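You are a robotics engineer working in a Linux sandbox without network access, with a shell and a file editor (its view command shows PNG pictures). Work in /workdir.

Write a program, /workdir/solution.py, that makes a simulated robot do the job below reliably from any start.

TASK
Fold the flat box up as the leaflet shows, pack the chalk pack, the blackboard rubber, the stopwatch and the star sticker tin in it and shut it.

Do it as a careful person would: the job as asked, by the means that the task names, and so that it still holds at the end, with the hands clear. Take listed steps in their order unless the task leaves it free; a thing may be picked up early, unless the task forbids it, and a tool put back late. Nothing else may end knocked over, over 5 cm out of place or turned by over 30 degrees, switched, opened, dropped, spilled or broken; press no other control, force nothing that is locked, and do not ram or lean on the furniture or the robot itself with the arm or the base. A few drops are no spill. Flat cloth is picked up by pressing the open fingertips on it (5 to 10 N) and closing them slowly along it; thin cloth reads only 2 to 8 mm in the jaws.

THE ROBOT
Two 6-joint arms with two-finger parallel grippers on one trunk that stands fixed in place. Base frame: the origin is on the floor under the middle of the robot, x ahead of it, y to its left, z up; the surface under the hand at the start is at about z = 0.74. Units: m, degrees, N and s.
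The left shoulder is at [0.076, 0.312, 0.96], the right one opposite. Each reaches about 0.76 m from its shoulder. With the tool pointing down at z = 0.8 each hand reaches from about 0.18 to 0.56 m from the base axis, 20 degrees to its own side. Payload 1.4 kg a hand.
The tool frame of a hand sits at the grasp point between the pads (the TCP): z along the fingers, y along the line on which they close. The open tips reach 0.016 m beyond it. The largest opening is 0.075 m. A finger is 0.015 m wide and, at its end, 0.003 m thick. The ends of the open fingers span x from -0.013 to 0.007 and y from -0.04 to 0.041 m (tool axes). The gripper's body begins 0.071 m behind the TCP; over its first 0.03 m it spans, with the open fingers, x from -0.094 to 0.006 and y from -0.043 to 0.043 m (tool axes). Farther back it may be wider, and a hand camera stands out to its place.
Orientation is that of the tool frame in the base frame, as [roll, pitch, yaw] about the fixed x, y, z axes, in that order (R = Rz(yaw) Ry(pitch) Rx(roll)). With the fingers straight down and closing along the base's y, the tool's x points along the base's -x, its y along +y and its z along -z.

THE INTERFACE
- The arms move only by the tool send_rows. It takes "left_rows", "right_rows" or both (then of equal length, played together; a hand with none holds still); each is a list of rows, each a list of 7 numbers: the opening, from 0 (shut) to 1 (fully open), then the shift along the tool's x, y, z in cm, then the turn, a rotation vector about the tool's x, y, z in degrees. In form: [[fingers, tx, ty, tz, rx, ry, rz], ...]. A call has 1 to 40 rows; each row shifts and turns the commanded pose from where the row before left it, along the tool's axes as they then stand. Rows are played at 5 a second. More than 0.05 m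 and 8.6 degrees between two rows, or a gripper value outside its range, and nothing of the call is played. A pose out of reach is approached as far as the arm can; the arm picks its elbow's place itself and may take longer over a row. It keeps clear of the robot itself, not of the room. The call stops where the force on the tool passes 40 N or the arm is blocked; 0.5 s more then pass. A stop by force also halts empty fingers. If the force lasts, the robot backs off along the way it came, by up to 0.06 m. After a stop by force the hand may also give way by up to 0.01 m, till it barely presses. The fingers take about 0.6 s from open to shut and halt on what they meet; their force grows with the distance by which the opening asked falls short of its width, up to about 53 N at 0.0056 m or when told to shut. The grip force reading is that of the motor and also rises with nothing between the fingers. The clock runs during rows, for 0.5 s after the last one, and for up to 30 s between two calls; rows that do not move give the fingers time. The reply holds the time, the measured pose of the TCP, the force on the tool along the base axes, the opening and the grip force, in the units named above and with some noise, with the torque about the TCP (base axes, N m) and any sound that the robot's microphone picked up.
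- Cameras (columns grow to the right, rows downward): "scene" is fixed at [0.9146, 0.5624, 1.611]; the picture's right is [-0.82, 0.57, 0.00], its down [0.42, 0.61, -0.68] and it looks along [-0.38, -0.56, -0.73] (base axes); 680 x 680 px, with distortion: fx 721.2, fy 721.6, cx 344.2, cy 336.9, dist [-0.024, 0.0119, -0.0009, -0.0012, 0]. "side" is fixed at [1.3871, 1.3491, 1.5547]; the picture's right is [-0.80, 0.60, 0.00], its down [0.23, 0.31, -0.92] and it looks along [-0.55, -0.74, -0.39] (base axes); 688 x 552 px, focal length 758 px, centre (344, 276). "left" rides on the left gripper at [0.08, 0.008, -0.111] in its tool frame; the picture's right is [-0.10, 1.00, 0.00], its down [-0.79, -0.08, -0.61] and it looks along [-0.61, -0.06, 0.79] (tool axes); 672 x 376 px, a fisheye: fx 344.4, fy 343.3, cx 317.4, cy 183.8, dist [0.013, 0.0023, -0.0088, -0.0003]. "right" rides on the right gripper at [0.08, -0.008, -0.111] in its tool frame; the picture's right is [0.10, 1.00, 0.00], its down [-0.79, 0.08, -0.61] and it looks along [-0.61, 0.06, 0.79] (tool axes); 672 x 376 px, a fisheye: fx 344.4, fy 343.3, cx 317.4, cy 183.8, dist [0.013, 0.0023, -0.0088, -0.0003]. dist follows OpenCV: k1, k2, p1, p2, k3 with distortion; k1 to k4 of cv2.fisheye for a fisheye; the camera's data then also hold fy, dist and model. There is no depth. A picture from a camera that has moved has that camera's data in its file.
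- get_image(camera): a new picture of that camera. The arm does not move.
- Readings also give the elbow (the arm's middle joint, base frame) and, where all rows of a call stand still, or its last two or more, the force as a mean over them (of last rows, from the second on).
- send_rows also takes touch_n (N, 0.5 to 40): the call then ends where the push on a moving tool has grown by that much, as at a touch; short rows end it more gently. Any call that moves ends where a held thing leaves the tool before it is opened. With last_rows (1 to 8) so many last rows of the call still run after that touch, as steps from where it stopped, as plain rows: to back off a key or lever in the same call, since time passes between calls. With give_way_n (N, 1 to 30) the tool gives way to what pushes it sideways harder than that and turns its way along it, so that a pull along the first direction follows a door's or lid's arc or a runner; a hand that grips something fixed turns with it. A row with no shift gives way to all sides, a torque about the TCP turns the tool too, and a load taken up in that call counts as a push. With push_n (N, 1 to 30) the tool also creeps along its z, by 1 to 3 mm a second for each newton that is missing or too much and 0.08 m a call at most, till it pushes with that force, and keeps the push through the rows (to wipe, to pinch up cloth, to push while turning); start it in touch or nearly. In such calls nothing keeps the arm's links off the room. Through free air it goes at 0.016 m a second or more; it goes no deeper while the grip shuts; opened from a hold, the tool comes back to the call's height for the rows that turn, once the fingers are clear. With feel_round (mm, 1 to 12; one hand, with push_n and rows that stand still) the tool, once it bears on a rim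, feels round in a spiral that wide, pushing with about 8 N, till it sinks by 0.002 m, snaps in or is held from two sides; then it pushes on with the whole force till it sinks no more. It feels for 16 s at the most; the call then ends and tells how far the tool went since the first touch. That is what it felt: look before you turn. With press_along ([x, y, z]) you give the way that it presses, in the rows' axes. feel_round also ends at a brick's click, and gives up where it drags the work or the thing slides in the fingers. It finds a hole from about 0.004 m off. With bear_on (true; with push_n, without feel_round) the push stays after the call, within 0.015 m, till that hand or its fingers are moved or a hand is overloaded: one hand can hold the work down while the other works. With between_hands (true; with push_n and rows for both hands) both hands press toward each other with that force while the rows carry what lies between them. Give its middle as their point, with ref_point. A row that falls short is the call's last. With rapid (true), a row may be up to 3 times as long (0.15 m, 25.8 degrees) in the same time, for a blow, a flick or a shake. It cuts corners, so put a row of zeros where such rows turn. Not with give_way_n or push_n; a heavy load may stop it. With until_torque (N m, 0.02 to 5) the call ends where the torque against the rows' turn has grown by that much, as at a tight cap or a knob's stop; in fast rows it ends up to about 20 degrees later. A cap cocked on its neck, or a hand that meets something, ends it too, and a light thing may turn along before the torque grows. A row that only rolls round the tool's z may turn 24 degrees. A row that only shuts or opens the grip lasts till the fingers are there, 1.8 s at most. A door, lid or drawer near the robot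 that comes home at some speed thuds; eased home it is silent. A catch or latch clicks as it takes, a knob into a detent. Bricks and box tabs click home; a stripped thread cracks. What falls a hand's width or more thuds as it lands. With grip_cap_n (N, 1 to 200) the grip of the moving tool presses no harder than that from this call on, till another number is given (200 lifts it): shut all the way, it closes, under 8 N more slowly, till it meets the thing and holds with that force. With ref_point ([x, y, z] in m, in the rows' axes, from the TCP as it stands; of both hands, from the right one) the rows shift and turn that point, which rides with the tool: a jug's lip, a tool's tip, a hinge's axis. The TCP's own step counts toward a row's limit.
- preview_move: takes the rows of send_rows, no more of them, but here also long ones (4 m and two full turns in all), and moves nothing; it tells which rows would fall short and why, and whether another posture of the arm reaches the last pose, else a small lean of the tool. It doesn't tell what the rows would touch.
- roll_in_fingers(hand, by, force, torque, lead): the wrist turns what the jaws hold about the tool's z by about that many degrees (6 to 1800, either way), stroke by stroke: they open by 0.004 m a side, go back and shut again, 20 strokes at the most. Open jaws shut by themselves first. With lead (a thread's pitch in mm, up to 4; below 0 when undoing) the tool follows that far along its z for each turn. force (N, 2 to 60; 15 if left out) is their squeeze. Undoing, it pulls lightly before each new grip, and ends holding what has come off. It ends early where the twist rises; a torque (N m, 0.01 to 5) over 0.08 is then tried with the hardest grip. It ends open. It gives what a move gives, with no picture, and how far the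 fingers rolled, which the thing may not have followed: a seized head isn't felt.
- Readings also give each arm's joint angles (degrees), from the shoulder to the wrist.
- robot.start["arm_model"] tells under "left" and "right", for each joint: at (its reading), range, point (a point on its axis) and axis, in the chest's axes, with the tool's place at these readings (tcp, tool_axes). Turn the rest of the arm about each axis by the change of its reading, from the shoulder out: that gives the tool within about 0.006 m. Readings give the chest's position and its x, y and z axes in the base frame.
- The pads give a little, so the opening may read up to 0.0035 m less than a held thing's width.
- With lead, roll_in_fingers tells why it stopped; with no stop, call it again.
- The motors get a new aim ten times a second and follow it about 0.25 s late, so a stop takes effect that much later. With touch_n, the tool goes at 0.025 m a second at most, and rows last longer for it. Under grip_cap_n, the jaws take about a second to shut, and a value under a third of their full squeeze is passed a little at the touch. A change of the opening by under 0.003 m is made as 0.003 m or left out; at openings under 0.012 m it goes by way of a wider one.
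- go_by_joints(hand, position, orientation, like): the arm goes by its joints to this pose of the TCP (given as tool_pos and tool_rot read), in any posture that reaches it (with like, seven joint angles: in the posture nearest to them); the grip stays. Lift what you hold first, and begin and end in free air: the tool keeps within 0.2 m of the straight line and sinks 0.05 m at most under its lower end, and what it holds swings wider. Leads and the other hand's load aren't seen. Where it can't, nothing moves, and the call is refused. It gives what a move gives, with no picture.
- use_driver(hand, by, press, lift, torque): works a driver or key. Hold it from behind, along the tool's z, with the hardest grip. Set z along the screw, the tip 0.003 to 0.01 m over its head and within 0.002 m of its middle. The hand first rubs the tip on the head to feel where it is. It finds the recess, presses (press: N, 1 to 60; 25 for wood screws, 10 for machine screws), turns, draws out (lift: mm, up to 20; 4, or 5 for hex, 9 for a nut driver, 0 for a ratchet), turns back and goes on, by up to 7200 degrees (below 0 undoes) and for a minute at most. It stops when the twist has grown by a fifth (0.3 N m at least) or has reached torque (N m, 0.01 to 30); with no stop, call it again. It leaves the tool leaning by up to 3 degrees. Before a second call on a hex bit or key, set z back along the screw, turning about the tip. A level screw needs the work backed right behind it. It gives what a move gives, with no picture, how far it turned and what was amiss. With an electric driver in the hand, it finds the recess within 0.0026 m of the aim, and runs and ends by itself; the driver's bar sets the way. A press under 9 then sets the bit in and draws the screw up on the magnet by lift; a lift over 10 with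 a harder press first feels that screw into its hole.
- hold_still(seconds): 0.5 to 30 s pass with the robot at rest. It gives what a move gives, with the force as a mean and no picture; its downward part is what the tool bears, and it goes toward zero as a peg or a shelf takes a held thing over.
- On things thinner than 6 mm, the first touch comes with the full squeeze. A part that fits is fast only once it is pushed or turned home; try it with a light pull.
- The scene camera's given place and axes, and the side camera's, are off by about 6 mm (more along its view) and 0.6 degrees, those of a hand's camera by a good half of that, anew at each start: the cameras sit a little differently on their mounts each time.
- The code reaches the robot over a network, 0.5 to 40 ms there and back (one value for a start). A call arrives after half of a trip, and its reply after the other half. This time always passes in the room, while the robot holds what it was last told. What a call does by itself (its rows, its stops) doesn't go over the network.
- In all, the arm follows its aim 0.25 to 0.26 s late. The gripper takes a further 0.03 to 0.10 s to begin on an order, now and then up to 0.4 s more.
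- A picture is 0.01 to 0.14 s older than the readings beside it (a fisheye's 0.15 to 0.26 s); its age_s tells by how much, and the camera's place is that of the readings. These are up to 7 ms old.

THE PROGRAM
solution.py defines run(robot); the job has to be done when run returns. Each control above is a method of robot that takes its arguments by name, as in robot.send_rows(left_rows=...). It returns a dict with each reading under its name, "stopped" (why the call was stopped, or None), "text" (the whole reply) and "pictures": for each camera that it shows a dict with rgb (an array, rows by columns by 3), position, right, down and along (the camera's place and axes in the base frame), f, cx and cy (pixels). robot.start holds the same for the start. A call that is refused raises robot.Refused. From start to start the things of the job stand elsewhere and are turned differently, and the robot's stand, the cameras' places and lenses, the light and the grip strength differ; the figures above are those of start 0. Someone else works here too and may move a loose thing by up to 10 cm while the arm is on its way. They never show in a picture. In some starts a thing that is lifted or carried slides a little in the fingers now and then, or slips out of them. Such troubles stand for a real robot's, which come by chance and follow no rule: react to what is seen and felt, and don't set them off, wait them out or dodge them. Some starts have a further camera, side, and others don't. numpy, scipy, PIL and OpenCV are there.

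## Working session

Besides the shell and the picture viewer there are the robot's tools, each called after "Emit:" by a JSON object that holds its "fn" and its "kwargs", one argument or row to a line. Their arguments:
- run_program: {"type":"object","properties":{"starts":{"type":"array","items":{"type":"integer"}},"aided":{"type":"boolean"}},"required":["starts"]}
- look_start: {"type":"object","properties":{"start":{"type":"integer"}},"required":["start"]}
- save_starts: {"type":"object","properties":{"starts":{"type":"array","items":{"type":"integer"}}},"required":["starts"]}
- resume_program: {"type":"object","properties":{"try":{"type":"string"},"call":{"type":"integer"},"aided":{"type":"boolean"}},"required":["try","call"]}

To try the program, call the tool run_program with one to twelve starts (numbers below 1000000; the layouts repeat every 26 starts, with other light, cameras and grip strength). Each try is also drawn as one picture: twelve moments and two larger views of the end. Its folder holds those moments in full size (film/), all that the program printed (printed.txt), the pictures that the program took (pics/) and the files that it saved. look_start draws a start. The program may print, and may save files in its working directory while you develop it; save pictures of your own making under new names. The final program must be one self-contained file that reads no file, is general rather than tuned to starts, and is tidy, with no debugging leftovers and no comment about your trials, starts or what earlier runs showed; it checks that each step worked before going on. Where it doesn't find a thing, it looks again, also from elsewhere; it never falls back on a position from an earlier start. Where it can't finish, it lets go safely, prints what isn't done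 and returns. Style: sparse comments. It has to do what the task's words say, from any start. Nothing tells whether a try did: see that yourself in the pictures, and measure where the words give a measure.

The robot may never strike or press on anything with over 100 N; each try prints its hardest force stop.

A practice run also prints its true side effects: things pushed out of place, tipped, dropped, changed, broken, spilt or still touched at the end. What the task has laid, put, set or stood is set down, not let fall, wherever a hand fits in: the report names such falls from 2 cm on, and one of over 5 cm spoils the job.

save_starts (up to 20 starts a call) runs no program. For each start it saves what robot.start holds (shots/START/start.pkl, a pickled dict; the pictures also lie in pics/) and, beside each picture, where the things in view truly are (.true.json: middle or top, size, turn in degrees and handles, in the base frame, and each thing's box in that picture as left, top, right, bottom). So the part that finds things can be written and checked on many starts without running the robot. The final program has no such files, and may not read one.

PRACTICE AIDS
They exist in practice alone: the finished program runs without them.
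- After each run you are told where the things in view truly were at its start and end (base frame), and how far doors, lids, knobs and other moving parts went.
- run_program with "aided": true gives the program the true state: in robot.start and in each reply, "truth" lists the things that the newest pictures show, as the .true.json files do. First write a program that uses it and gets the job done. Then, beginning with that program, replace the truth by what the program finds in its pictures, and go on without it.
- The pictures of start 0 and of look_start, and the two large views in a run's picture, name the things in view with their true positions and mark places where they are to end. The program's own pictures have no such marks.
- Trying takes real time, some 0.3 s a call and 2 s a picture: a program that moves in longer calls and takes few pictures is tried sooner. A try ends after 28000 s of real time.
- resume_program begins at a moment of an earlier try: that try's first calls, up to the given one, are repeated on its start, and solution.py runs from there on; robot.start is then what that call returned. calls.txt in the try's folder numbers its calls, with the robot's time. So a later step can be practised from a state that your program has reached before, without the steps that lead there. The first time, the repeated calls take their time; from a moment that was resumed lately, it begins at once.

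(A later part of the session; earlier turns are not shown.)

```bash
cd /workdir && cat core.py && cat x5.py && cat t5.sh && cat mk.sh
```

```text
import copy
import heapq
import re
from collections import Counter
from contextlib import suppress
from itertools import islice, product

import numpy as np
import cv2
from scipy import ndimage
from scipy.optimize import least_squares
from scipy.spatial.transform import Rotation

X, Y, Z = np.eye(3)
MM = 0.001


def turn(axis, degrees):
    return spin(np.asarray(axis, float) * np.radians(degrees))


def spin(v):
    return cv2.Rodrigues(np.asarray(v, float))[0]


def unspin(R):
    return Rotation.from_matrix(R).as_rotvec()


def unit(v):
    return v / np.linalg.norm(v, axis=-1, keepdims=True)


def heading(degrees):
    return np.array([np.cos(np.radians(degrees)), np.sin(np.radians(degrees)), 0])


def wrap(degrees, period=360):
    return (degrees + period / 2) % period - period / 2


def attitude(camera, lean=0, toward=0):
    """Fingers down, camera side at one azimuth, then the wrist leaning toward another."""
    upright = np.column_stack([heading(camera), heading(camera - 90), -Z])
    return turn(heading(toward + 90), lean) @ upright


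# ---------------------------------------------------------------- arm model

LOW = np.radians([-148, -88, 2, -88, 2, -118])
HIGH = np.radians([173, 118, 175, 88, 178, 118])
UPPER, FORE, CRANK = 0.264, np.hypot(0.245, 0.06), np.arctan2(0.06, 0.245)
STRAIGHTEST = np.radians(31)  # a straighter elbow makes the arm unsteady and its force reading wild
WRIST = np.array([0.044, 0, 0.1663])
STIFFNESS = np.array([80, 80, 80, 20, 12, 12.0])
BACKLASH = np.radians([0.2, 0.7, 0.5, 0.3, 0.35, 0.35])
TIP = np.array([0, 0, 0.0145])
SPAN = 0.075


def forward(side, q):
    """TCP, tool axes, and a point on and the axis of each joint; side is 1 for the left arm."""
    q = np.moveaxis(q, -1, 0)[..., None]
    out = X * np.cos(q[0]) - side * Y * np.sin(q[0])
    across = Y * np.cos(q[0]) + side * X * np.sin(q[0])

    def link(pitch):
        return out * np.cos(pitch) - Z * np.sin(pitch)

    base = 0 * out + [0.06, 0.3 * side, 0.96]
    shoulder = base + 0.02 * out
    elbow = shoulder + UPPER * link(q[1] - np.pi / 2)
    knuckle = elbow + FORE * link(q[1] + q[2] - np.pi / 2 - CRANK)
    pitch = q[1] + q[2] + q[3] - np.pi / 2
    ahead, under = link(pitch), link(pitch + np.pi / 2)
    wrist = knuckle + 0.074 * ahead
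    z = ahead * np.sin(q[4]) - side * across * np.cos(q[4])
    y = across * np.sin(q[4]) + side * ahead * np.cos(q[4])
    c, s = np.cos(q[5]), -side * np.sin(q[5])
    R = np.stack([c * under + s * y, c * y - s * under, z], -1)
    points = np.stack([base, shoulder, elbow, knuckle, wrist, wrist], -2)
    axes = np.stack([0 * out - side * Z, across, across, across, -side * under, -side * z], -2)
    return wrist + R @ WRIST, R, points, axes


def inverse(side, p, R):
    """Joint angles and the margin in degrees to the nearest limit, for any stack of poses."""
    d = p - R @ WRIST - [0.06, 0.3 * side, 0.96]
    azimuth = np.arctan2(d[..., 1], d[..., 0])
    out = np.stack([np.cos(azimuth), np.sin(azimuth), 0 * azimuth], -1)
    across = np.stack([-out[..., 1], out[..., 0], 0 * azimuth], -1)
    x, z = R[..., 0], R[..., 2]
    pitch = np.arctan2(-z[..., 2], (z * out).sum(-1))
    r = np.hypot(d[..., 0], d[..., 1]) - 0.02 - 0.074 * np.cos(pitch)
    h = d[..., 2] + 0.074 * np.sin(pitch)
    cosine = (r * r + h * h - UPPER ** 2 - FORE ** 2) / (2 * UPPER * FORE)
    bend = np.arccos(np.clip(cosine, -1, 1))
    lift = np.arctan2(r, h) - np.arctan2(FORE * np.sin(bend), UPPER + FORE * np.cos(bend))
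    under = -out * np.sin(pitch)[..., None] - Z * np.cos(pitch)[..., None]
    roll = np.arctan2((np.cross(z, under) * x).sum(-1), (under * x).sum(-1))
    q = np.stack([-side * azimuth, lift, bend + CRANK, pitch + np.pi / 2 - lift - bend - CRANK,
                  np.arccos(np.clip(-side * (z * across).sum(-1), -1, 1)), -side * roll], -1)
    margin = np.degrees(np.minimum(q - LOW, HIGH - q).min(-1))
    stretch = np.where(cosine < 1, np.degrees(bend) - 20, -20 - 200 * (cosine - 1))
    return q, np.minimum(margin, stretch)


def push_torques(side, q, point, force):
    _, _, points, axes = forward(side, q)
    return (np.cross(point[..., None, :] - points, force[..., None, :]) * axes).sum(-1)


def weight_torques(side, q):
    p, R, points, axes = forward(side, q)
    centres = np.concatenate([(points[..., 1:5, :] + points[..., 2:, :]) / 2, (p + R @ [-0.04, 0, -0.09])[..., None, :]], -2)
    levers = (np.cross(centres[..., None, :, :] - points[..., None, :], -Z) * axes[..., None, :]).sum(-1)
    return np.triu(levers, -1) @ (9.81 * np.array([1.3, 1.0, 0.45, 0.4, 0.8]))


class GiveUp(Exception):
    pass


    """A step was cut short, or things were not as it took them to be."""


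class Short(Again):
    """The robot would not go all the way."""


class Aim:
    """Where the tool's point `at` is to be, with the opening and the force to push with."""

    def __init__(self, p, R, width=0.0, force=(0, 0, 0), at=TIP):
        self.p, self.R, self.width = np.array(p, float), R, width
        self.force, self.at = np.array(force, float), np.array(at, float)

    @property
    def tcp(self):
        return self.p - self.R @ self.at

    def but(self, by=(0, 0, 0), **changes):
        fields = dict(vars(self), **changes)
        return Aim(**dict(fields, p=fields['p'] + np.asarray(by)))

    def toward(self, goal, step, degrees):
        start = self.tcp + self.R @ goal.at
        w = unspin(self.R.T @ goal.R)
        n = int(np.ceil(max(np.linalg.norm(goal.p - start) / step, np.degrees(np.linalg.norm(w)) / degrees,
                            np.linalg.norm(goal.force - self.force) / 6, 0.5)))
        return [Aim(start + (goal.p - start) * t, self.R @ spin(w * t), self.width + (goal.width - self.width) * t,
                    self.force + (goal.force - self.force) * t, goal.at) for t in np.arange(1, n + 1) / n]


def camera_pose(picture):
    return np.array(picture['position']), np.column_stack([picture[k] for k in ('right', 'down', 'along')])


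class Arm:
    def __init__(self, bot, name):
        self.bot, self.name = bot, name
        self.side = 1 if name == 'left' else -1
        self.busy, self.load = False, np.zeros((0, 3))  # the load's outline in the tool's axes
        self.wall = -0.49  # how far to the right the arm may go; more once the table is seen to go on there
        self.errors = np.zeros(18)  # joint offsets, the camera's shift and turn, the joints' sag per N m
        self.adopt(self.width)
        picture = bot.reply.get('pictures', {}).get(name)
        if picture:
            (p, R), (position, axes) = self.read_pose(), camera_pose(picture)
            self.mount = R.T @ (position - p), R.T @ axes

    def read(self, key):
        return np.array(self.bot.reply[f'{self.name}_{key}'])

    @property
    def width(self):
        return float(self.read('grip_width'))

    def read_pose(self):
        return self.read('tool_pos'), Rotation.from_euler('xyz', self.read('tool_rot'), degrees=True).as_matrix()

    def joints(self):
        return inverse(self.side, *self.read_pose())[0]

    def offsets(self, q):
        return self.errors[:6] + self.errors[12:] * weight_torques(self.side, q)

    def pose(self):
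        q = self.joints()
        return forward(self.side, q + self.offsets(q))[:2]

    def joints_of(self, camera):
        R = camera[1] @ self.mount[1].T
        return inverse(self.side, camera[0] - R @ self.mount[0], R)[0]

    def mounted(self, errors):
        return self.mount[0] + errors[6:9], spin(errors[9:12]) @ self.mount[1]

    def camera(self, q, errors):
        p, R = forward(self.side, q + errors[:6] + errors[12:] * weight_torques(self.side, q))[:2]
        position, axes = self.mounted(errors)
        return p + R @ position, R @ axes

    def tip(self, at=TIP):
        p, R = self.pose()
        return p + R @ at

    def adopt(self, width):
        """Take the measured pose as the commanded one, as the robot does after a stop."""
        self.q, self.slack, self.bias = self.joints(), np.zeros(6), np.zeros(6)
        self.command = self.read_pose()
        self.aim = Aim(self.tip(), self.pose()[1], width)

    def motor_joints(self, q):
        return q - self.offsets(q - self.errors[:6])

    def command_for(self, aim):
        true = inverse(self.side, aim.tcp, aim.R)[0]
        q = self.motor_joints(true)
        self.slack = np.clip(self.slack + (q - self.q) / np.radians(0.25), -1, 1)
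        self.q, self.aim = q, aim
        torques = push_torques(self.side, true, aim.p, aim.force)
        q = q + self.slack * BACKLASH + self.bias + torques / STIFFNESS
        q += max(STRAIGHTEST - q[2], 0) * np.array([0, -0.49, 1, -0.51, 0, 0])
        return forward(self.side, q + np.clip(np.clip(q, LOW + 0.025, HIGH - 0.025) - q, -0.2, 0.2))[:2]

    def trace(self, aims, step, degrees):
        path = [self.aim]
        for aim in aims:
            path += path[-1].toward(aim, step, degrees)
        return path[1:]

    def move(self, *aims, **options):
        self.bot.move({self: aims}, **options)

    def insist(self, most):
        """Lean against whatever holds the soft joints back, by up to `most` N."""
        cap = most * np.array([0.5, 0.5, 0.4, 0.25, 0.18, 0.06]) / STIFFNESS
        self.bias = np.clip(self.bias + 0.7 * (self.q - self.joints()), -cap, cap)

    def follow(self, *aims, stride=2, most=8, **options):
        for i in range(0, len(aims), stride):
            self.move(*aims[i:i + stride], **options)
            self.insist(most)

    def settle(self, within=0.005):
        """Nudge a free hand to its aim; friction stops it short."""
        for _ in range(2):
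            if np.linalg.norm(self.tip(self.aim.at) - self.aim.p) > within and not self.aim.force.any():
                self.insist(5)
                self.move(self.aim)
        self.relax()

    def relax(self):
        self.bias = np.zeros(6)


class Bot:
    def __init__(self, robot):
        self.robot, self.reply, self.clicks = robot, robot.start, 0
        self.left, self.right = Arm(self, 'left'), Arm(self, 'right')

    def call(self, control, **arguments):
        reply = getattr(self.robot, control)(**arguments)
        self.clicks += ' '.join(re.findall('heard.*', reply['text'])).count('click')
        if 'left_tool_pos' in reply:
            self.reply = reply
        return reply

    def wait(self, seconds):
        while seconds >= 0.5:
            self.call('hold_still', seconds=float(min(seconds, 30)))
            seconds -= 30

    def rows(self, paths):
        """Per row, each arm's numbers and the state that they leave it in."""
        rows = []
        for i in range(max(map(len, paths.values()))):
            goals = {arm: arm.command_for(path[min(i, len(path) - 1)]) for arm, path in paths.items()}
            steps = {arm: (p - arm.command[0], unspin(arm.command[1].T @ R)) for arm, (p, R) in goals.items()}
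            n = int(np.ceil(max(max(np.linalg.norm(d) / 0.048, np.linalg.norm(w) / 0.145, 1) for d, w in steps.values())))
            for _ in range(n):
                rows.append({})
                for arm, (d, w) in steps.items():
                    p, R = arm.command
                    grip = float(np.clip(arm.aim.width / SPAN, 0, 1))
                    arm.command = p + d / n, R @ spin(w / n)
                    rows[-1][arm] = [grip, *(100 * R.T @ d / n).tolist(), *np.degrees(w / n).tolist()], dict(vars(arm))
        return rows

    def move(self, aims, step=0.02, degrees=6, persist=0, **options):
        """Play the paths together, as far as they are in reach; `persist` times, go on after a stop."""
        def named(rows):
            return {f'{arm.name}_rows': [row[arm][0] for row in rows] for arm in aims}

        played = {arm: (None, dict(vars(arm))) for arm in aims}
        rows = self.rows({arm: arm.trace(path, step, degrees) for arm, path in aims.items()})
        for i in range(0, len(rows), 40):
            part = rows[i:i + 40]
            text = self.call('preview_move', **named(part))['text']
            short = [int(n) for n in re.findall(r'fall short\D*(\d+)', text)]
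            part = part[:max(min(short) - 1, 0)] if short else part
            if part:
                played = part[-1]
                stopped = self.call('send_rows', **named(part), **options)['stopped']
                if stopped:
                    goals = {arm: [arm.aim] for arm in (self.left, self.right) if arm.busy or arm in aims}
                    for arm in self.left, self.right:
                        arm.adopt((played[arm][1]['aim'] if arm in aims else arm.aim).width)
                    if persist:
                        return self.move(goals, step, degrees, persist - 1, **options)
                    raise Again(stopped)
            if short:
                for arm in aims:
                    vars(arm).update(played[arm][1])
                raise Short(text)
def run(robot):
    job=begin(robot,Packer,RUN,CALL);P=job.bot.robot;a=job.right;mv=a.move;model=job.box
    job.box=job.box.folded({'back':job.box.angles['back']+DB}).at(job.box.point(SHIFT),job.box.yaw)
    def move(*x,**k):
        mv(*x,**k)
        if a.aim.p[2]>.86 and job.left.busy:
            if 'flat box lid flap' not in P.fresh: job.bot.call('get_image',camera='right')
            T=true_box(P);c=model.point(T.local(np.array(P.truth['flat box lid flap']['pivot'])));p,R=a.pose()
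            y,z=model.local(c)[1:];al=np.degrees(np.arctan2(z,y-86.5));l=T.angles['lid'];sw=al+l*.23;along,inw=(model.R@v for v in rising(sw,Y))
            tips=sorted([((t-c)@inw*1000,(c-t)@along*1000) for t in[p+R@(TIP+s*Y*a.width/2) for s in(-1,1)]])
            print('sw%d lid%d tk%d'%(sw,l,T.angles['tuck']),*map(I,tips),'F',I(job.box.R.T@a.read('ft_force')),end=' | ') if 0 else OUT.append('s%d l%d t%d %s%s F%d'%(sw,l,T.angles['tuck'],*map(I,tips),a.read('ft_force')[2]))
    a.move=move;OUT=[]
    try:
        for _ in job.crease_tuck(): pass
    except Exception: print(err())
    finally: print(' | '.join(OUT));finish(job,False)
#!/bin/bash
cd /workdir; ./mk.sh x5; echo "RUN,CALL,DB,SHIFT=$1" >> solution.py
#!/bin/bash
cd /workdir; cat core.py plan.py sight.py job.py fold.py lid.py pack.py main.py dev2.py $1.py > solution.py
```

```bash
cd /workdir && cat job.py && cat dev2.py && cat x4.py && cat main.py
```

```text
# ---------------------------------------------------------------- choosing moves

HOVER = 0.06 * Z


def natural(arm, p, lean=0, twist=0):
    """The camera and the lean toward the arm's own base."""
    inward = np.degrees(np.arctan2(0.3 * arm.side - p[1], 0.06 - p[0]))
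    return attitude(inward + twist, lean, inward)


def lean_of(aim):
    return np.degrees(np.arccos(np.clip(-aim.R[2, 2], -1, 1)))


def margins(arm, paths, obstacles=(), other=None):
    """The least room along each of some equally long paths."""
    sweep = Sweep(arm, [aim for path in paths for aim in path])
    room = np.min([sweep.room] + [sweep.gap_from(thing) for thing in obstacles], 0)
    if other:
        room = np.minimum(room, sweep.gap_to(other))
    return room.reshape(len(paths), -1).min(1)


def about(aim, p, axis, degrees):
    Q = turn(axis, degrees)
    return aim.but(p=p + Q @ (aim.p - p), R=Q @ aim.R)


def carried(aim, old, new):
    Q = turn(Z, new.yaw - old.yaw)
    return aim.but(p=new.origin + Q @ (aim.p - old.origin), R=Q @ aim.R)


def between(old, new, share):
    return old.at(old.origin + (new.origin - old.origin) * share, old.yaw + wrap(new.yaw - old.yaw) * share)


def slack(aim):
    return aim.but(force=np.zeros(3))


def backed(aim, distance, **changes):
    return slack(aim).but(-distance * aim.R[:, 2], **changes)


def widths(aim, *mm):
    return [aim.but(width=w * MM) for w in mm]


# ---------------------------------------------------------------- looking


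class Station:
    """The robot with what it knows of the box, the table and the tray."""

    def __init__(self, robot):
        self.bot = Bot(robot)
        self.arms = self.left, self.right = self.bot.left, self.bot.right
        self.box = Box([0.4, -0.1, TABLE], -120)
        self.scene = View(robot.start['pictures']['scene'])
        self.lenses = {arm: View(robot.start['pictures'][arm.name]) for arm in self.arms}
        self.table = self.tray = self.kept_free = None
        self.outcomes, self.goes = [{}], Counter()
        self.chance = np.random.default_rng(0)

    def other(self, arm):
        return self.right if arm is self.left else self.left

    @property
    def around(self):
        return [thing for thing in (self.table, self.tray and Grown(self.tray, 0.012)) if thing]

    def go(self, goals, *more):
        berth = 0
        for chance in (None, self.chance, self.chance, self.chance):
            try:
                if travel(self.bot, goals, [self.box, *self.around, *more], berth, chance):
                    return
            except Short as reason:
                self.note(reason)
                berth = 0.03
        raise Again('no free way for the arms')

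    def note(self, *what):
        pass

    def scene_view(self):
        view = View(self.bot.call('get_image', camera='scene')['pictures']['scene'])
        view.pose = self.scene.pose
        return view

    def hand_view(self, arm):
        self.bot.wait(0.5)
        view = View(self.bot.call('get_image', camera=arm.name)['pictures'][arm.name])
        view.joints = arm.joints_of(view.pose)
        view.pose = arm.camera(view.joints, arm.errors)
        return view

    def in_sight(self, arm, aims, points):
        """How many of the points the hand's camera has in its picture, clear of the fingers, at each aim."""
        lens, counts = self.lenses[arm], []
        for aim in aims:
            pose = aim.tcp + aim.R @ arm.mount[0], aim.R @ arm.mount[1]
            u, v = (lens.project(points, pose) / lens.rgb.shape[1::-1]).T
            near = np.linalg.norm(points - pose[0], axis=1) < 0.45
            counts.append((near & (np.abs(u - 0.5) < 0.47) & (v > 0.03) & (v < 0.7)).sum())
        return np.array(counts)

    def viewpoints(self, arm, points, height=0.08):
        """Poses from which the hand's camera shows a good part of the points, the best first."""
        aims = []
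        for _ in range(700):
            p = np.r_[points.mean(0)[:2] + self.chance.uniform(-0.22, 0.22, 2), TABLE + height + self.chance.uniform(0, 0.11)]
            aims.append(Aim(p, attitude(*self.chance.uniform(0, [360, 35, 360])), 0 if len(arm.load) else SPAN))
        free = margins(arm, [[aim] for aim in aims], [Grown(thing, 0.015) for thing in [self.box, *self.around]]) > 0.022
        aims = [aim for aim, ok in zip(aims, free) if ok and aim.p[0] > 0.2]
        counts = self.in_sight(arm, aims, points)
        return [aims[i] for i in np.argsort(-counts) if counts[i] > 0.45 * counts.max()]

    def stand_aside(self, points, arms=None):
        """Park the arms where they hide least of the points from the scene camera."""
        eye, goals = self.scene.pose[0], {}
        for arm in arms or self.arms:
            places = parking(arm)[:3]
            balls = Sweep(arm, places).balls
            shadows = eye + (balls - eye) * ((eye[2] - TABLE) / (eye[2] - balls[..., 2:]))
            hidden = (np.linalg.norm(shadows[:, :, None] - points, axis=-1).min(1) < 0.07).mean(1)
            there = np.array([np.linalg.norm(place.p - arm.aim.p) < 0.01 for place in places])
            goals[arm] = places[np.argmin(hidden + [0.04, 0, 0.06] - 0.07 * there)]
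        self.go(goals)

    def chart(self, views):
        self.table = Table(views, self.box, self.tray)
        self.right.wall = min(self.right.wall, self.table.right_end - 0.035)

    def find_blank(self):
        """Look for the flat blank with the scene camera, and with the hands' if that fails."""
        views = [self.scene]
        for attempt in range(5):
            if attempt:
                arm = self.arms[attempt % 2]
                self.go({arm: parking(arm)[1 + attempt // 2].but(R=natural(arm, parking(arm)[1 + attempt // 2].p))})
                views.append(self.hand_view(arm))
            else:
                self.stand_aside(edge_points(self.box))
                views.append(self.scene_view())
            box = search(views[-1], Box([0.4, 0, TABLE], 0), 0.36, range(0, 360, 2))[1]
            pose = views[-1].pose
            good, views[-1].pose = Fix(views[-1], box).good, pose
            if good:
                self.box, self.tray = box, TRAY.at((0.5, 0.1, TABLE), 0).found(views, 0.55)[0]
                self.chart(views)
                return views
        raise GiveUp('the flat box is nowhere to be seen')

    def tour(self, arm, count=9):
        """Picture the flat blank from postures that differ as much as they can."""
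        aims = self.viewpoints(arm, edge_points(self.box))
        joints = np.array([inverse(arm.side, aim.tcp, aim.R)[0] for aim in aims]) * [2, 1.5, 1.5, 1, 1.3, 0.6]
        chosen = [0] if aims else []
        while len(chosen) < min(count, len(aims)):
            chosen.append(np.linalg.norm(joints[:, None] - joints[chosen], axis=-1).min(1).argmax())
        fixes = []
        while chosen:
            nearest = min(chosen, key=lambda i: np.abs(inverse(arm.side, aims[i].tcp, aims[i].R)[0] - arm.q).max())
            chosen.remove(nearest)
            with suppress(Again):
                self.go({arm: aims[nearest]})
                view = self.hand_view(arm)
                fixes.append((view.joints, Fix(view, self.box)))
        self.stand_aside(edge_points(self.box), [arm])
        return fixes

    def survey(self):
        """Find the blank, and use it to learn where the hands and the cameras really are."""
        given = self.scene.pose
        for _ in range(3):
            self.scene.pose = given
            views = self.find_blank()
            fixes = {arm: self.tour(arm) for arm in self.arms}
            scene = self.scene_view()
            now = search(scene, self.box, 0.12, range(-20, 21, 2))[1]
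            before = search(views[1], self.box, 0.04, range(-4, 5, 2))[1]
            if np.linalg.norm(now.origin - before.origin) > 0.007 or min(sum(f.good for _, f in own) for own in fixes.values()) < 5:
                continue
            self.box = calibrate(self.box, Fix(scene, now), fixes)
            for arm, own in fixes.items():
                arm.aim = Aim(arm.tip(), arm.pose()[1], SPAN)
                for q, fix in own:
                    fix.view.pose = arm.camera(q, arm.errors)
                    views.append(fix.view)
            Q = turn(Z, self.box.yaw - now.yaw)
            scene.pose = self.box.origin + Q @ (given[0] - now.origin), Q @ given[1]
            resect(scene, self.box, SCENE_DOUBT, (8, 5, 3, 3))
            views[0].pose = views[1].pose = scene.pose
            self.scene, self.tray = scene, self.tray.found(views + [scene], 0.15)[0]
            self.chart(views + [scene])
            return
        raise GiveUp('the cameras could not be squared with the flat box')

    def box_view(self, arm=None):
        view = self.hand_view(arm) if arm else self.scene_view()
        balls = np.concatenate([arm_balls(own.side, own.joints(), np.array(own.width)) for own in self.arms])
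        return view.hidden_by(balls, np.tile(RADII, 2) + 0.025)

    def glance(self):
        return [self.box_view()] + [self.box_view(arm) for arm in self.arms
                                    if self.in_sight(arm, [arm.aim], edge_points(self.box))[0] > 20]

    def expect(self, *outcomes):
        """In each outcome, the likeliest first, folds come to some angle give or take some degrees; its first fold matters most."""
        self.outcomes = outcomes
        self.box = self.box.folded({name: angle for name, (angle, _) in outcomes[0].items()})

    def fit(self, views, place):
        """The outcome that fits best: the share of its edges that were found, the box, and what is still vague."""
        fits = []
        for rank, folds in enumerate(self.outcomes):
            doubts = {name: doubt for name, (_, doubt) in folds.items() if doubt}
            box, score, share, spread = track(views, place.folded({name: angle for name, (angle, _) in folds.items()}), doubts)
            vague = [name for name in list(doubts)[:1] if spread[name] > max(3, doubts[name] / 8)]
            fits.append((score - 2 * rank, share, box, vague if spread['place'] < 2 else NAMES))
        best, share, box, vague = max(fits, key=lambda fit: fit[0])
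        rivals = [rival for score, _, rival, _ in fits if score > best - 6]
        return share, box, vague + [name for name in NAMES if any(abs(rival.angles[name] - box.angles[name]) > 20 for rival in rivals)]

    def refind(self, view, radius):
        """Search one view for a box that isn't where it was; its lid may have been bent as well."""
        bent = {name: (self.box.angles[name], 12) for name in family('back') if self.box.angles[name]}
        self.outcomes = [folds | bent | folds for folds in self.outcomes]
        turns = min(round(300 * radius), 180)
        return self.fit([view], search(view, self.box, radius, range(-turns, turns, 2))[1])

    def look(self):
        """Find the box and its doubtful folds anew, from elsewhere if need be."""
        views, closer = self.glance(), 0
        for attempt in range(9):
            share, box, vague = self.fit(views, self.box)
            if share < 0.6 and attempt:
                share, box, _ = self.refind(views[-1], 0.11 + 0.04 * attempt)
                views, vague, closer = views[-1:], NAMES, 0
            if share > 0.6:
                self.box = box
                if not vague or closer == 2:
                    self.outcomes = [{}]
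                    return
            with suppress(Again):
                if attempt == 0 or share < 0.6 and attempt % 3 == 0:
                    self.stand_aside(edge_points(self.box))
                    views = views[1:] + [self.box_view()]
                else:
                    arm, closer = self.arms[attempt % 2], closer + 1
                    for aim in self.viewpoints(arm, edge_points(self.box, vague), 0.08 if share > 0.6 else 0.19)[:1]:
                        self.go({arm: aim})
                        views.append(self.box_view(arm))
        raise GiveUp('the box is out of sight')

    def approach(self, goals, *more):
        """Go to where a step begins, and make sure that the box has stayed where it was."""
        self.go(goals, *more)
        self.confirm(goals, *more)

    def confirm(self, goals, *more):
        arm = max(goals, key=lambda arm: self.in_sight(arm, [arm.aim], edge_points(self.box))[0])
        edges = Edges(self.box_view(arm), self.box).match(4)
        if edges.found.sum() < 0.55 * edges.seen.sum() + 4:
            before = self.box
            self.look()
            if np.abs(before.local(self.box.point((0, 100, 0))) - [0, 100, 0]).max() > 3 or abs(before.yaw - self.box.yaw) > 1.5:
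                raise Again('the box has moved')
            self.go(goals, *more)

import pickle,os,sys,time,traceback
SHORT={'left side':'Ls','right side':'Rs','left front ear':'LF','right front ear':'RF','left back ear':'LB','right back ear':'RB','front':'F','inner':'I','back':'B','lid':'lid','tuck':'tk','left wing':'Lw','right wing':'Rw'}
LONG={'front':'front wall','top':'wall top','inner':'inner wall','back':'back wall','tuck':'lid flap','left wing':'left lid wing','right wing':'right lid wing'}
I=lambda v:'('+','.join('%d'%round(x) for x in v)+')'
class Proxy:
    def __init__(s,robot): s.robot,s.start,s.Refused,s.n,s.truth,s.fresh,s.t=robot,robot.start,robot.Refused,0,{},set(),0;s.take(robot.start)
    def take(s,r):
        s.t=r.get('time_s',s.t)
        if r.get('truth'): s.fresh={x['name'] for x in r['truth']};s.truth.update({x['name']:x for x in r['truth']})
    def __getattr__(s,k):
        def f(**kw):
            s.n+=1;t0=time.time();r=getattr(s.robot,k)(**kw);TIMES[k]+=time.time()-t0;s.take(r)
            for c,p in r.get('pictures',{}).items(): p['n']=s.n
            if k in('send_rows','hold_still') and JOB[0] and JOB[0].table and kw.get('seconds',9)>2: say('  .',arms=[a for a in JOB[0].arms if a.name+'_rows' in kw or a.busy],reply=r)
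            return r
        return f
TIMES=Counter();T0=time.time();JOB=[None];VERBOSE=False;LOG=[];STATES={};SEEN=set()
def true_box(P):
    t=P.truth;fb=t['flat box'];yaw=fb['yaw']
    if {'flat box back wall','flat box front wall'}<=P.fresh:
        d=np.array(t['flat box back wall']['pivot'])-t['flat box front wall']['pivot'];yaw=np.degrees(np.arctan2(d[1],d[0]))-90
    a={k:t['flat box '+LONG.get(k,k)]['now'] for k in NAMES if 'flat box '+LONG.get(k,k) in t};a['inner']=a['top']=(a.get('inner',0)+a.get('top',0))/2
    return Box([*fb['centre'][:2],.74],yaw).folded(a)
def say(tag,arms=(),reply=None,show=None):
    job=JOB[0];P=job.bot.robot;b=job.box;out=f'{tag} #{P.n} t{P.t:.0f}'
    if 'flat box' in P.truth:
        T=true_box(P);out+=f" d{I(b.local(T.origin)[:2])}{wrap(T.yaw-b.yaw):+.0f}"+(f" tilt{P.truth['flat box']['tilt']}" if P.truth['flat box']['tilt']>1 else '')
        for k in SHORT:
            fresh='flat box '+LONG.get(k,k) in P.fresh
            if reply is not None:
                if fresh and abs(T.angles[k]-b.angles[k])>3: out+=f' {SHORT[k]}={T.angles[k]:.0f}'
            elif k in(show or()) or fresh and abs(T.angles[k]-b.angles[k])>3.5: out+=f" {SHORT[k]}={b.angles[k]:.0f}/{T.angles[k]:.0f}{'' if fresh else '?'}"
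    else: out+=' '+I([*b.origin[:2]*1000,b.yaw])+''.join(f' {SHORT[k]}={b.angles[k]:.0f}' for k in show or())
    if reply is not None:
        old=job.bot.reply;job.bot.reply=reply
        if ' I=' in out or ' F=' in out: out+=' T%.0f'%P.truth.get('flat box wall top',{}).get('now',-1)
        for h in arms: out+=f" |{h.name[0]} {I(b.local(h.tip(h.aim.at)))}{'e'+I(b.R.T@e*1000) if np.linalg.norm(e:=h.tip(h.aim.at)-h.aim.p)>.005 and h.aim.p[2]<.8 else ''} F{I(b.R.T@h.read('ft_force'))} w{1000*h.width:.0f}"
        job.bot.reply=old
        out+=''.join(' '+l[:60] for l in reply['text'].split('\n') if 'click' in l or 'thud' in l or 'stopped' in l)
    if reply is not None: out=re.sub(r' (LF|RF|Ls|Rs)=(8[7-9]|9[0-5])| t\d+','',out).replace('stopped in row','STOP')
    if reply is None or VERBOSE: print(out)
    else: MOVES.append(out)
MOVES=[];_print=print;QUIET=False;SUM=[]
def print(*a,**k):
    line=' '.join(map(str,a));MOVES.append(line)
    if not QUIET or re.match('Stuck|The box|Not done|real|.*Error',line,re.S): _print(line)
def snapshot(job):
    d={k:v for k,v in vars(job).items() if k not in('bot','arms','left','right','lenses','scene','table')}
    d['tray']=job.tray and(job.tray.origin,job.tray.yaw)
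    return pickle.dumps(plain(dict(job=d,arms=[{k:v for k,v in vars(a).items() if k!='bot'} for a in job.arms],n=job.bot.robot.n)))
def plain(x):
    if isinstance(x,Box): return ('Box',x.origin,x.yaw,x.angles)
    if isinstance(x,Aim): return ('Aim',vars(x))
    if isinstance(x,Grown): return None
    if isinstance(x,Thing): return ('Thing',[k for k,v in THINGS().items() if v.colour is x.colour][0],x.origin,x.yaw)
    if isinstance(x,dict): return {k:plain(v) for k,v in x.items()}
    if isinstance(x,list): return [plain(v) for v in x]
    return x
THINGS=lambda:{'tray':TRAY,**globals().get('ITEMS',{})}
def rich(x):
    if isinstance(x,tuple) and x and isinstance(x[0],str):
        return Box(*x[1:]) if x[0]=='Box' else Aim(**x[1]) if x[0]=='Aim' else THINGS()[x[1]].at(*x[2:]) if x[0]=='Thing' else x
    if isinstance(x,dict): return {k:rich(v) for k,v in x.items()}
    if isinstance(x,list): return [rich(v) for v in x]
    return x
LASTROWS=[0]
def instrument(cls):
    hb=View.hidden_by;View.hidden_by=lambda v,*b:(setattr(v,'balls',b),hb(v,*b))[1]
    rows=Bot.rows
    def rows2(s,p): LASTROWS[0]=rows(s,p);return LASTROWS[0]
    Bot.rows=rows2
    look,survey,achieve,trk=cls.look,cls.survey,cls.achieve,track
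    def track2(views,box,doubts):
        r=trk(views,box,doubts);track2.last=f'v{len(views)} s{r[2]:.2f}'
        P=JOB[0].bot.robot
        LOG.append(dict(n=P.n,views=[(v.lens,v.pose) for v in views],balls=[getattr(v,'balls',None) for v in views],prior=plain(box),doubts=dict(doubts),truth='flat box' in P.truth and plain(true_box(P)),fresh=set(P.fresh)));return r
    globals()['track']=track2
    def look2(s,*a,**k):
        d=s.outcomes[0];r=look(s,*a,**k);say('  look '+track2.last+' '+I([*s.box.origin[:2]*1000,wrap(s.box.yaw)]),show=d);STATES[s.bot.robot.n]=snapshot(s);return r
    def survey2(s):
        survey(s);say('survey '+I([*s.box.origin[:2]*1000,s.box.yaw]));STATES[s.bot.robot.n]=snapshot(s)
    def achieve2(s,what,*a,**k):
        if not a[1](s.box.angles): print(what,'at',I([*s.box.origin[:2]*1000,s.box.yaw]))
        SUM.append(' '+''.join(x[0] for x in what.split()[-3:] if x not in('the','in','up'))+':')
        try: return achieve(s,what,*a,**k)
        finally: SUM.append('!'*(s.goes['setback']-1))
    for nm in('carry','drag','slide_tray'): setattr(cls,nm,(lambda f,c:lambda s,g:(SUM.append(c),f(s,g))[1])(getattr(cls,nm),nm[0]))
    cls.look,cls.survey,cls.achieve=look2,survey2,achieve2
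    def note(s,*w):
        if isinstance(w[0],Short):
            k=min(int(n) for n in re.findall(r'fall short\D*(\d+)',str(w[0])))-1;row=LASTROWS[0][min(k,len(LASTROWS[0])-1)]
            w=(re.sub(r'would fall short|the arm would|; short.*','',str(w[0])),[(I(np.degrees(v[1]['q'])),round(1000*Sweep(a,[v[1]['aim']]).room[0]),round(1000*Sweep(a,[v[1]['aim']]).gap_to(Sweep(s.other(a),[s.other(a).aim]))[0])) for a,v in row.items()],[I(np.degrees(a.q)) for a in s.arms])
        if 0: w=(re.sub(r'row \d+.*?\(|; no clear.*|; another.*','',str(w[0])),'gap',float(Sweep(s.left,[s.left.aim]).gap_to(Sweep(s.right,[s.right.aim]))[0]),'room',[round(1000*Sweep(a,[a.aim]).room[0]) for a in s.arms],[I(np.degrees(a.q)) for a in s.arms])
        if w[0] in globals().get('ITEMS',()) and len(w)==2: return MOVES.append('    %s %.2f'%w)
        if w[0] in('left','right'): return MOVES.append('    '+' '.join(str(round(1000*x) if isinstance(x,(float,np.floating)) else x) for x in w))
        note0(s,*w)
    cls.note=note
    note0=lambda s,*w:print('   ',*[round(1000*x) if isinstance(x,(float,np.floating)) else str(x)[:200] for x in w])
def begin(robot,cls,run=None,call=None):
    instrument(cls);P=Proxy(robot)
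    if run:
        import glob;d=pickle.load(open(glob.glob(f'/workdir/runs/{run}*/state.pkl')[0],'rb'));st=rich(pickle.loads(d['states'][call]));STATES.update({k:v for k,v in d['states'].items() if k<=call})
        P.n=call;first=robot.start if 'left_tool_pos' in robot.start else P.hold_still(seconds=.5)
        P.start=dict(first,pictures=d['pictures']);job=cls(P);vars(job).update(st['job']);job.outcomes=[{}];job.goes=Counter(job.goes);job.tray=TRAY.at(*st['job']['tray']);job.scene.pose=d['scene']
        job.table=Table.__new__(Table);vars(job.table).update(d['table'])
        for a,v in zip(job.arms,st['arms']): vars(a).update(v)
    else: job=cls(P)
    JOB[0]=job;return job
def finish(job,pics=True):
    print('real s',round(time.time()-T0),'cpu',round(time.process_time()),re.sub(r' \w+:(?= |$)','',''.join(SUM)))
    open('moves.txt','w').write('\n'.join(MOVES))
    pickle.dump(dict(states=STATES,pictures=job.bot.robot.start['pictures'],scene=job.scene.pose,table=job.table and vars(job.table)),open('state.pkl','wb'))
    if pics:
        for e in LOG: e['views']=[({k:v for k,v in l.items() if k!='rgb'},cv2.imencode('.png',l['rgb'])[1],p) for l,p in e['views']]
        pickle.dump(LOG,open('log.pkl','wb'))
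def err():
    e=sys.exc_info()[1]
    return repr(e) if isinstance(e,GiveUp) else '\n'.join(l for l in traceback.format_exc().split('\n') if '^^' not in l and '~~' not in l)[-500:]
def run(robot):
    global QUIET
    job=begin(robot,Packer);QUIET=True
    try: do_job(job)
    except Exception: print(err())
    finally: finish(job)


# ---------------------------------------------------------------- the job


def do_job(job):
    stages = {'finding the flat box': job.prepare, 'folding its walls': job.walls, 'folding its lid': job.lid_flaps,
              'packing it': job.pack, 'shutting it': job.close}
    for i, stage in enumerate(stages.values()):
        try:
            stage()
        except (GiveUp, Again, job.bot.robot.Refused) as reason:
            print(f'Stuck at: {reason}. Not done: {", ".join(list(stages)[i:])}.')
            break
    else:
        print('The box is folded, packed and shut.')
    job.withdraw()
    if job.tray_home:
        print('Not done: putting the tray back.')


def run(robot):
    do_job(Packer(robot))
```

```bash
cd /workdir && sed -n 1,175p fold.py
```

```text
# ---------------------------------------------------------------- handling the box

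FRONT = ('front', 'top', 'inner', 'left front ear', 'right front ear')
SIDES_PLACE, EARS_PLACE, FRONT_PLACE = (0.39, -0.15, -129), (0.385, -0.12, -151), (0.39, -0.135, -143)
LOCKED = dict.fromkeys(FRONT + ('left side', 'right side'), (90, 0))
SPRUNG = {**LOCKED, 'front': (60, 15), 'inner': (40, 15), 'left front ear': (83, 8), 'right front ear': (83, 8)}
UNLOCKED = {**SPRUNG, 'front': (30, 15), 'inner': (0, 0)}
SET = 0.59  # share of its sharpest fold that a crease keeps after half a minute


def hand_of(name):
    return -1 if 'left' in name else 1


def swing(box):
    return box.angles['back'] + box.angles['lid']


def rising(degrees, out=X):
    """The way along a flap that has risen so far, and the normal of its inner face."""
    c, s = heading(degrees)[:2]
    return out * c + Z * s, Z * c - out * s


def tray_gap(tray, points):
    """How far the points keep from the tray and from what may stand on it."""
    return tray.distance(points).min(-1) - 0.02 * (tray.distance(points * [1, 1, 0] + TABLE * Z).min(-1) == 0)


def bear(arm, spot):
    """Touch lightly first, so that the force acts from where the fingertip really is."""
    light = slack(spot).but(force=-5 * Z)
    arm.move(slack(spot).but(0.012 * Z), slack(spot), light, step=0.012, persist=1)
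    here = arm.tip(spot.at)
    if here[2] > spot.p[2] + 0.02:
        raise Again('the fingertip has met something else')
    arm.move(light.but(p=here), spot.but(p=here))
    arm.busy = True


def lift_off(arm, height=0.07):
    aim, arm.busy = slack(arm.aim), False
    return [aim, aim.but(0.012 * Z), aim.but(height * Z)]


def take(arm, grip, press=0):
    arm.move(grip, step=0.012, grip_cap_n=200)
    arm.settle(0.007)
    arm.move(*widths(grip, *np.linspace(0.7 * grip.width / MM, 0, 4), 0), grip.but(width=0, force=-press * Z))
    arm.busy = True
    if arm.width < 0.0012:
        raise Again('the fingers are empty')


def let_go(arm, width=30, distance=0.055):
    aim, arm.busy = slack(arm.aim), False
    arm.move(aim, *widths(aim, 0.4 * width, 0.8 * width, width, width), backed(aim, distance, width=width * MM), persist=1)


class Handler(Station):
    def whims(self, count):
        """Some noise for a choice, so that a step that has failed is tried in another way."""
        return self.chance.normal(0, 0.002 * min(self.goes['setback'], 3), count)

    def holder(self, arm, worker, spots, boxes, force):
        """The best way for a shut hand to press one of the spots while the other arm is at work, and its room."""
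        leans = [(0, 0), *product((15, 30, 42), range(0, 360, 45))]
        turns = np.array([attitude(camera, *lean) for camera in range(0, 360, 30) for lean in leans])
        aims = [Aim(p, R, 0, -force * Z) for p in self.box.point([(*spot, 3) for spot in spots])
                for R in turns[inverse(arm.side, p - turns @ TIP, turns)[1] > 0] if self.table.support(p) > 0.008]
        if not aims:
            return None, -1
        room = margins(arm, [[aim] for aim in aims], self.around, worker)
        order = np.argsort([0.0003 * lean_of(aim) for aim in aims] - np.minimum(room, 0.025))[:400]
        aims = [aims[i] for i in order]
        room = margins(arm, [[aim, slack(aim).but(HOVER)] for aim in aims], boxes + self.around, worker)
        best = np.argmax(np.minimum(room, 0.025) - [0.0003 * lean_of(aim) for aim in aims])
        return aims[best], room[best]

    def teamwork(self, options, find_holder, most=3):
        """From options (arm, path, cost, details), the one that leaves most room with a holding hand beside it."""
        room = np.zeros(len(options))
        for arm in self.arms:
            own = [i for i, option in enumerate(options) if option[0] is arm]
            if own:
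                room[own] = np.minimum(margins(arm, [options[i][1] for i in own], self.around), 0.02)
        best, costs = (-np.inf, None), [option[2] for option in options] + self.whims(len(options))
        for i in np.argsort(costs - room)[:most]:
            (arm, path, _, details), cost = options[i], costs[i]
            if room[i] - cost > best[0]:
                hold, hold_room = find_holder(self.other(arm), Sweep(arm, path), path[-1].p)
                self.note(arm.name, room[i], hold_room, cost)
                best = max(best, (min(room[i], hold_room) - cost, (min(room[i], hold_room), arm, details, hold)), key=lambda b: b[0])
        return best[1]

    def front_grips(self):
        return [self.box.aim((x, -83, 24), attitude(camera, lean, 0), 36)
                for x, camera, lean in product(range(-75, 76, 25), (0, 180), (-45, -35, -20, 0, 20, 35, 45))]

    def front_holder(self, arm, worker, boxes=()):
        grips = self.front_grips()
        room = margins(arm, [[grip, backed(grip, 0.05)] for grip in grips], self.around, worker)
        sweep = Sweep(arm, grips)
        own = np.min([sweep.gap_from(self.box, PALM)] + [sweep.gap_from(box, skip=FRONT) for box in [self.box, *boxes]], 0)
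        room = np.minimum(room, np.where(own < 0.006, own - 0.02, own + 0.01))
        best = np.argmax(np.minimum(room, 0.025) - [1e-4 * lean_of(grip) for grip in grips])
        return grips[best], room[best]

    def clearance(self, box, origins):
        """Room for the box at each origin: off the tray and the leaflet, clear of the robot, and on the table."""
        moves = origins[:, None] - box.origin
        rim = edge_points(box)[::2] + moves
        spots = product((-75, 75), (-55, 55)) if box.angles['inner'] > 80 else product((-90, 110), (-95, 80))
        room = [tray_gap(self.tray, rim) - 0.012, self.table.distance(rim).min(1) - 0.015, rim[..., 0].min(1) - 0.165,
                self.table.support(box.point([(*spot, 0) for spot in spots]) + moves).min(1)]
        if self.kept_free:
            room.append(self.kept_free.distance(edge_points(box, ['base']) + moves).min(1))
        return np.min(room, 0)

    def drawback(self, box, origins, place):
        """What speaks against the box at each origin, reckoned like a lack of room."""
        lack = np.maximum(0.008 - self.clearance(box, origins), 0)
        astray = np.linalg.norm(origins[:, :2] - place[:2], axis=1)
        return 0.002 * ((astray / 0.03) ** 2 + (wrap(box.yaw - place[2]) / 9) ** 2 + (lack / 0.003) ** 2)

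    def room_at(self, box, step):
        here, self.box = self.box, box
        room = next(step())
        self.box = here
        return min(room, 0.01) + 2 * min(room, 0)

    def better_place(self, step, place, snags):
        """Where, near the place that suits the step, the box should go first, if anywhere."""
        origins = table_grid(np.array(place[:2]) - [0.1, 0.16], (21, 27), 0.01).reshape(-1, 3)
        boxes = [self.box.at(origins[0], place[2] + change) for change in range(-30, 31, 3)]
        costs = np.array([self.drawback(box, origins, place) for box in boxes]) + 0.004
        luck = np.argsort(costs.ravel() - 0.005 * self.chance.gumbel(size=costs.size))
        best = self.room_at(self.box, step) - self.drawback(self.box, self.box.origin[None], place)[0] - 0.003 * snags, None
        for k, i in zip(*np.unravel_index([costs.argmin(), *luck[:30]], costs.shape)):
            box = self.box.at(origins[i], boxes[k].yaw)
            step_size = np.hypot(np.linalg.norm(box.origin - self.box.origin) / 0.014, wrap(box.yaw - self.box.yaw) / 5)
            if 0.01 - costs[k, i] > best[0] + 0.002 and step_size > 1:
                best = max(best, (self.room_at(box, step) - costs[k, i], box), key=lambda b: b[0])
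        return best[1]

    def drag(self, goal):
        """Slide the flat blank a stretch toward the goal under both hands' fingertips."""
        box = self.box
        share = min(1, 0.1 / np.linalg.norm(goal.origin - box.origin), 15 / max(abs(wrap(goal.yaw - box.yaw)), 1))
        stages = [between(box, goal, share * t / 0.8) for t in np.linspace(0, 1, 9)]
        options = {arm: [] for arm in self.arms}
        spots = [*product((-70, 0, 70), (-160, -110, -50, 10, 60, 110, 170, 230)), *product((-125, 125), (-110, 0, 110, 230))]
        for arm, spot in product(self.arms, spots):
            points = np.array([stage.point((*spot, 3)) for stage in stages])
            if self.table.support(points).min() > 0.015:
                pull = 3.5 * unit(points[-1] - points[0]) - 10 * Z
                turns = [natural(arm, points[4], lean, twist) for lean, twist in product((0, 15, 30, 42), (-70, 0, 70))]
                paths = [[Aim(p, R, 0, pull) for p in points] for R in turns]
                room = margins(arm, [path[::4] + [slack(path[0]).but(HOVER)] for path in paths], self.around)
                score = np.minimum(room, 0.02) - [0.0003 * lean_of(path[0]) for path in paths] + self.whims(len(paths))
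                options[arm] += [(score[i], paths[i], Sweep(arm, paths[i][::8])) for i in np.argsort(-score)[:2] if room[i] > 0]

        def merit(pair):
            (ours, left, sweep), (theirs, right, other) = pair
            middle = (left[0].p + right[0].p) / 2 - box.point((0, 70, 0))
            spread = min(np.linalg.norm(left[0].p - right[0].p), 0.35) - np.linalg.norm(middle)
            return min(ours, theirs, sweep.gap_to(other).min() - 0.01) + 0.04 * spread

        pair = max(product(*options.values()), key=merit, default=None)
        if not pair:
            raise Again('no room for the arms')
        paths = {arm: path for arm, (_, path, _) in zip(self.arms, pair)}
        self.approach({arm: slack(path[0]).but(HOVER) for arm, path in paths.items()})
```

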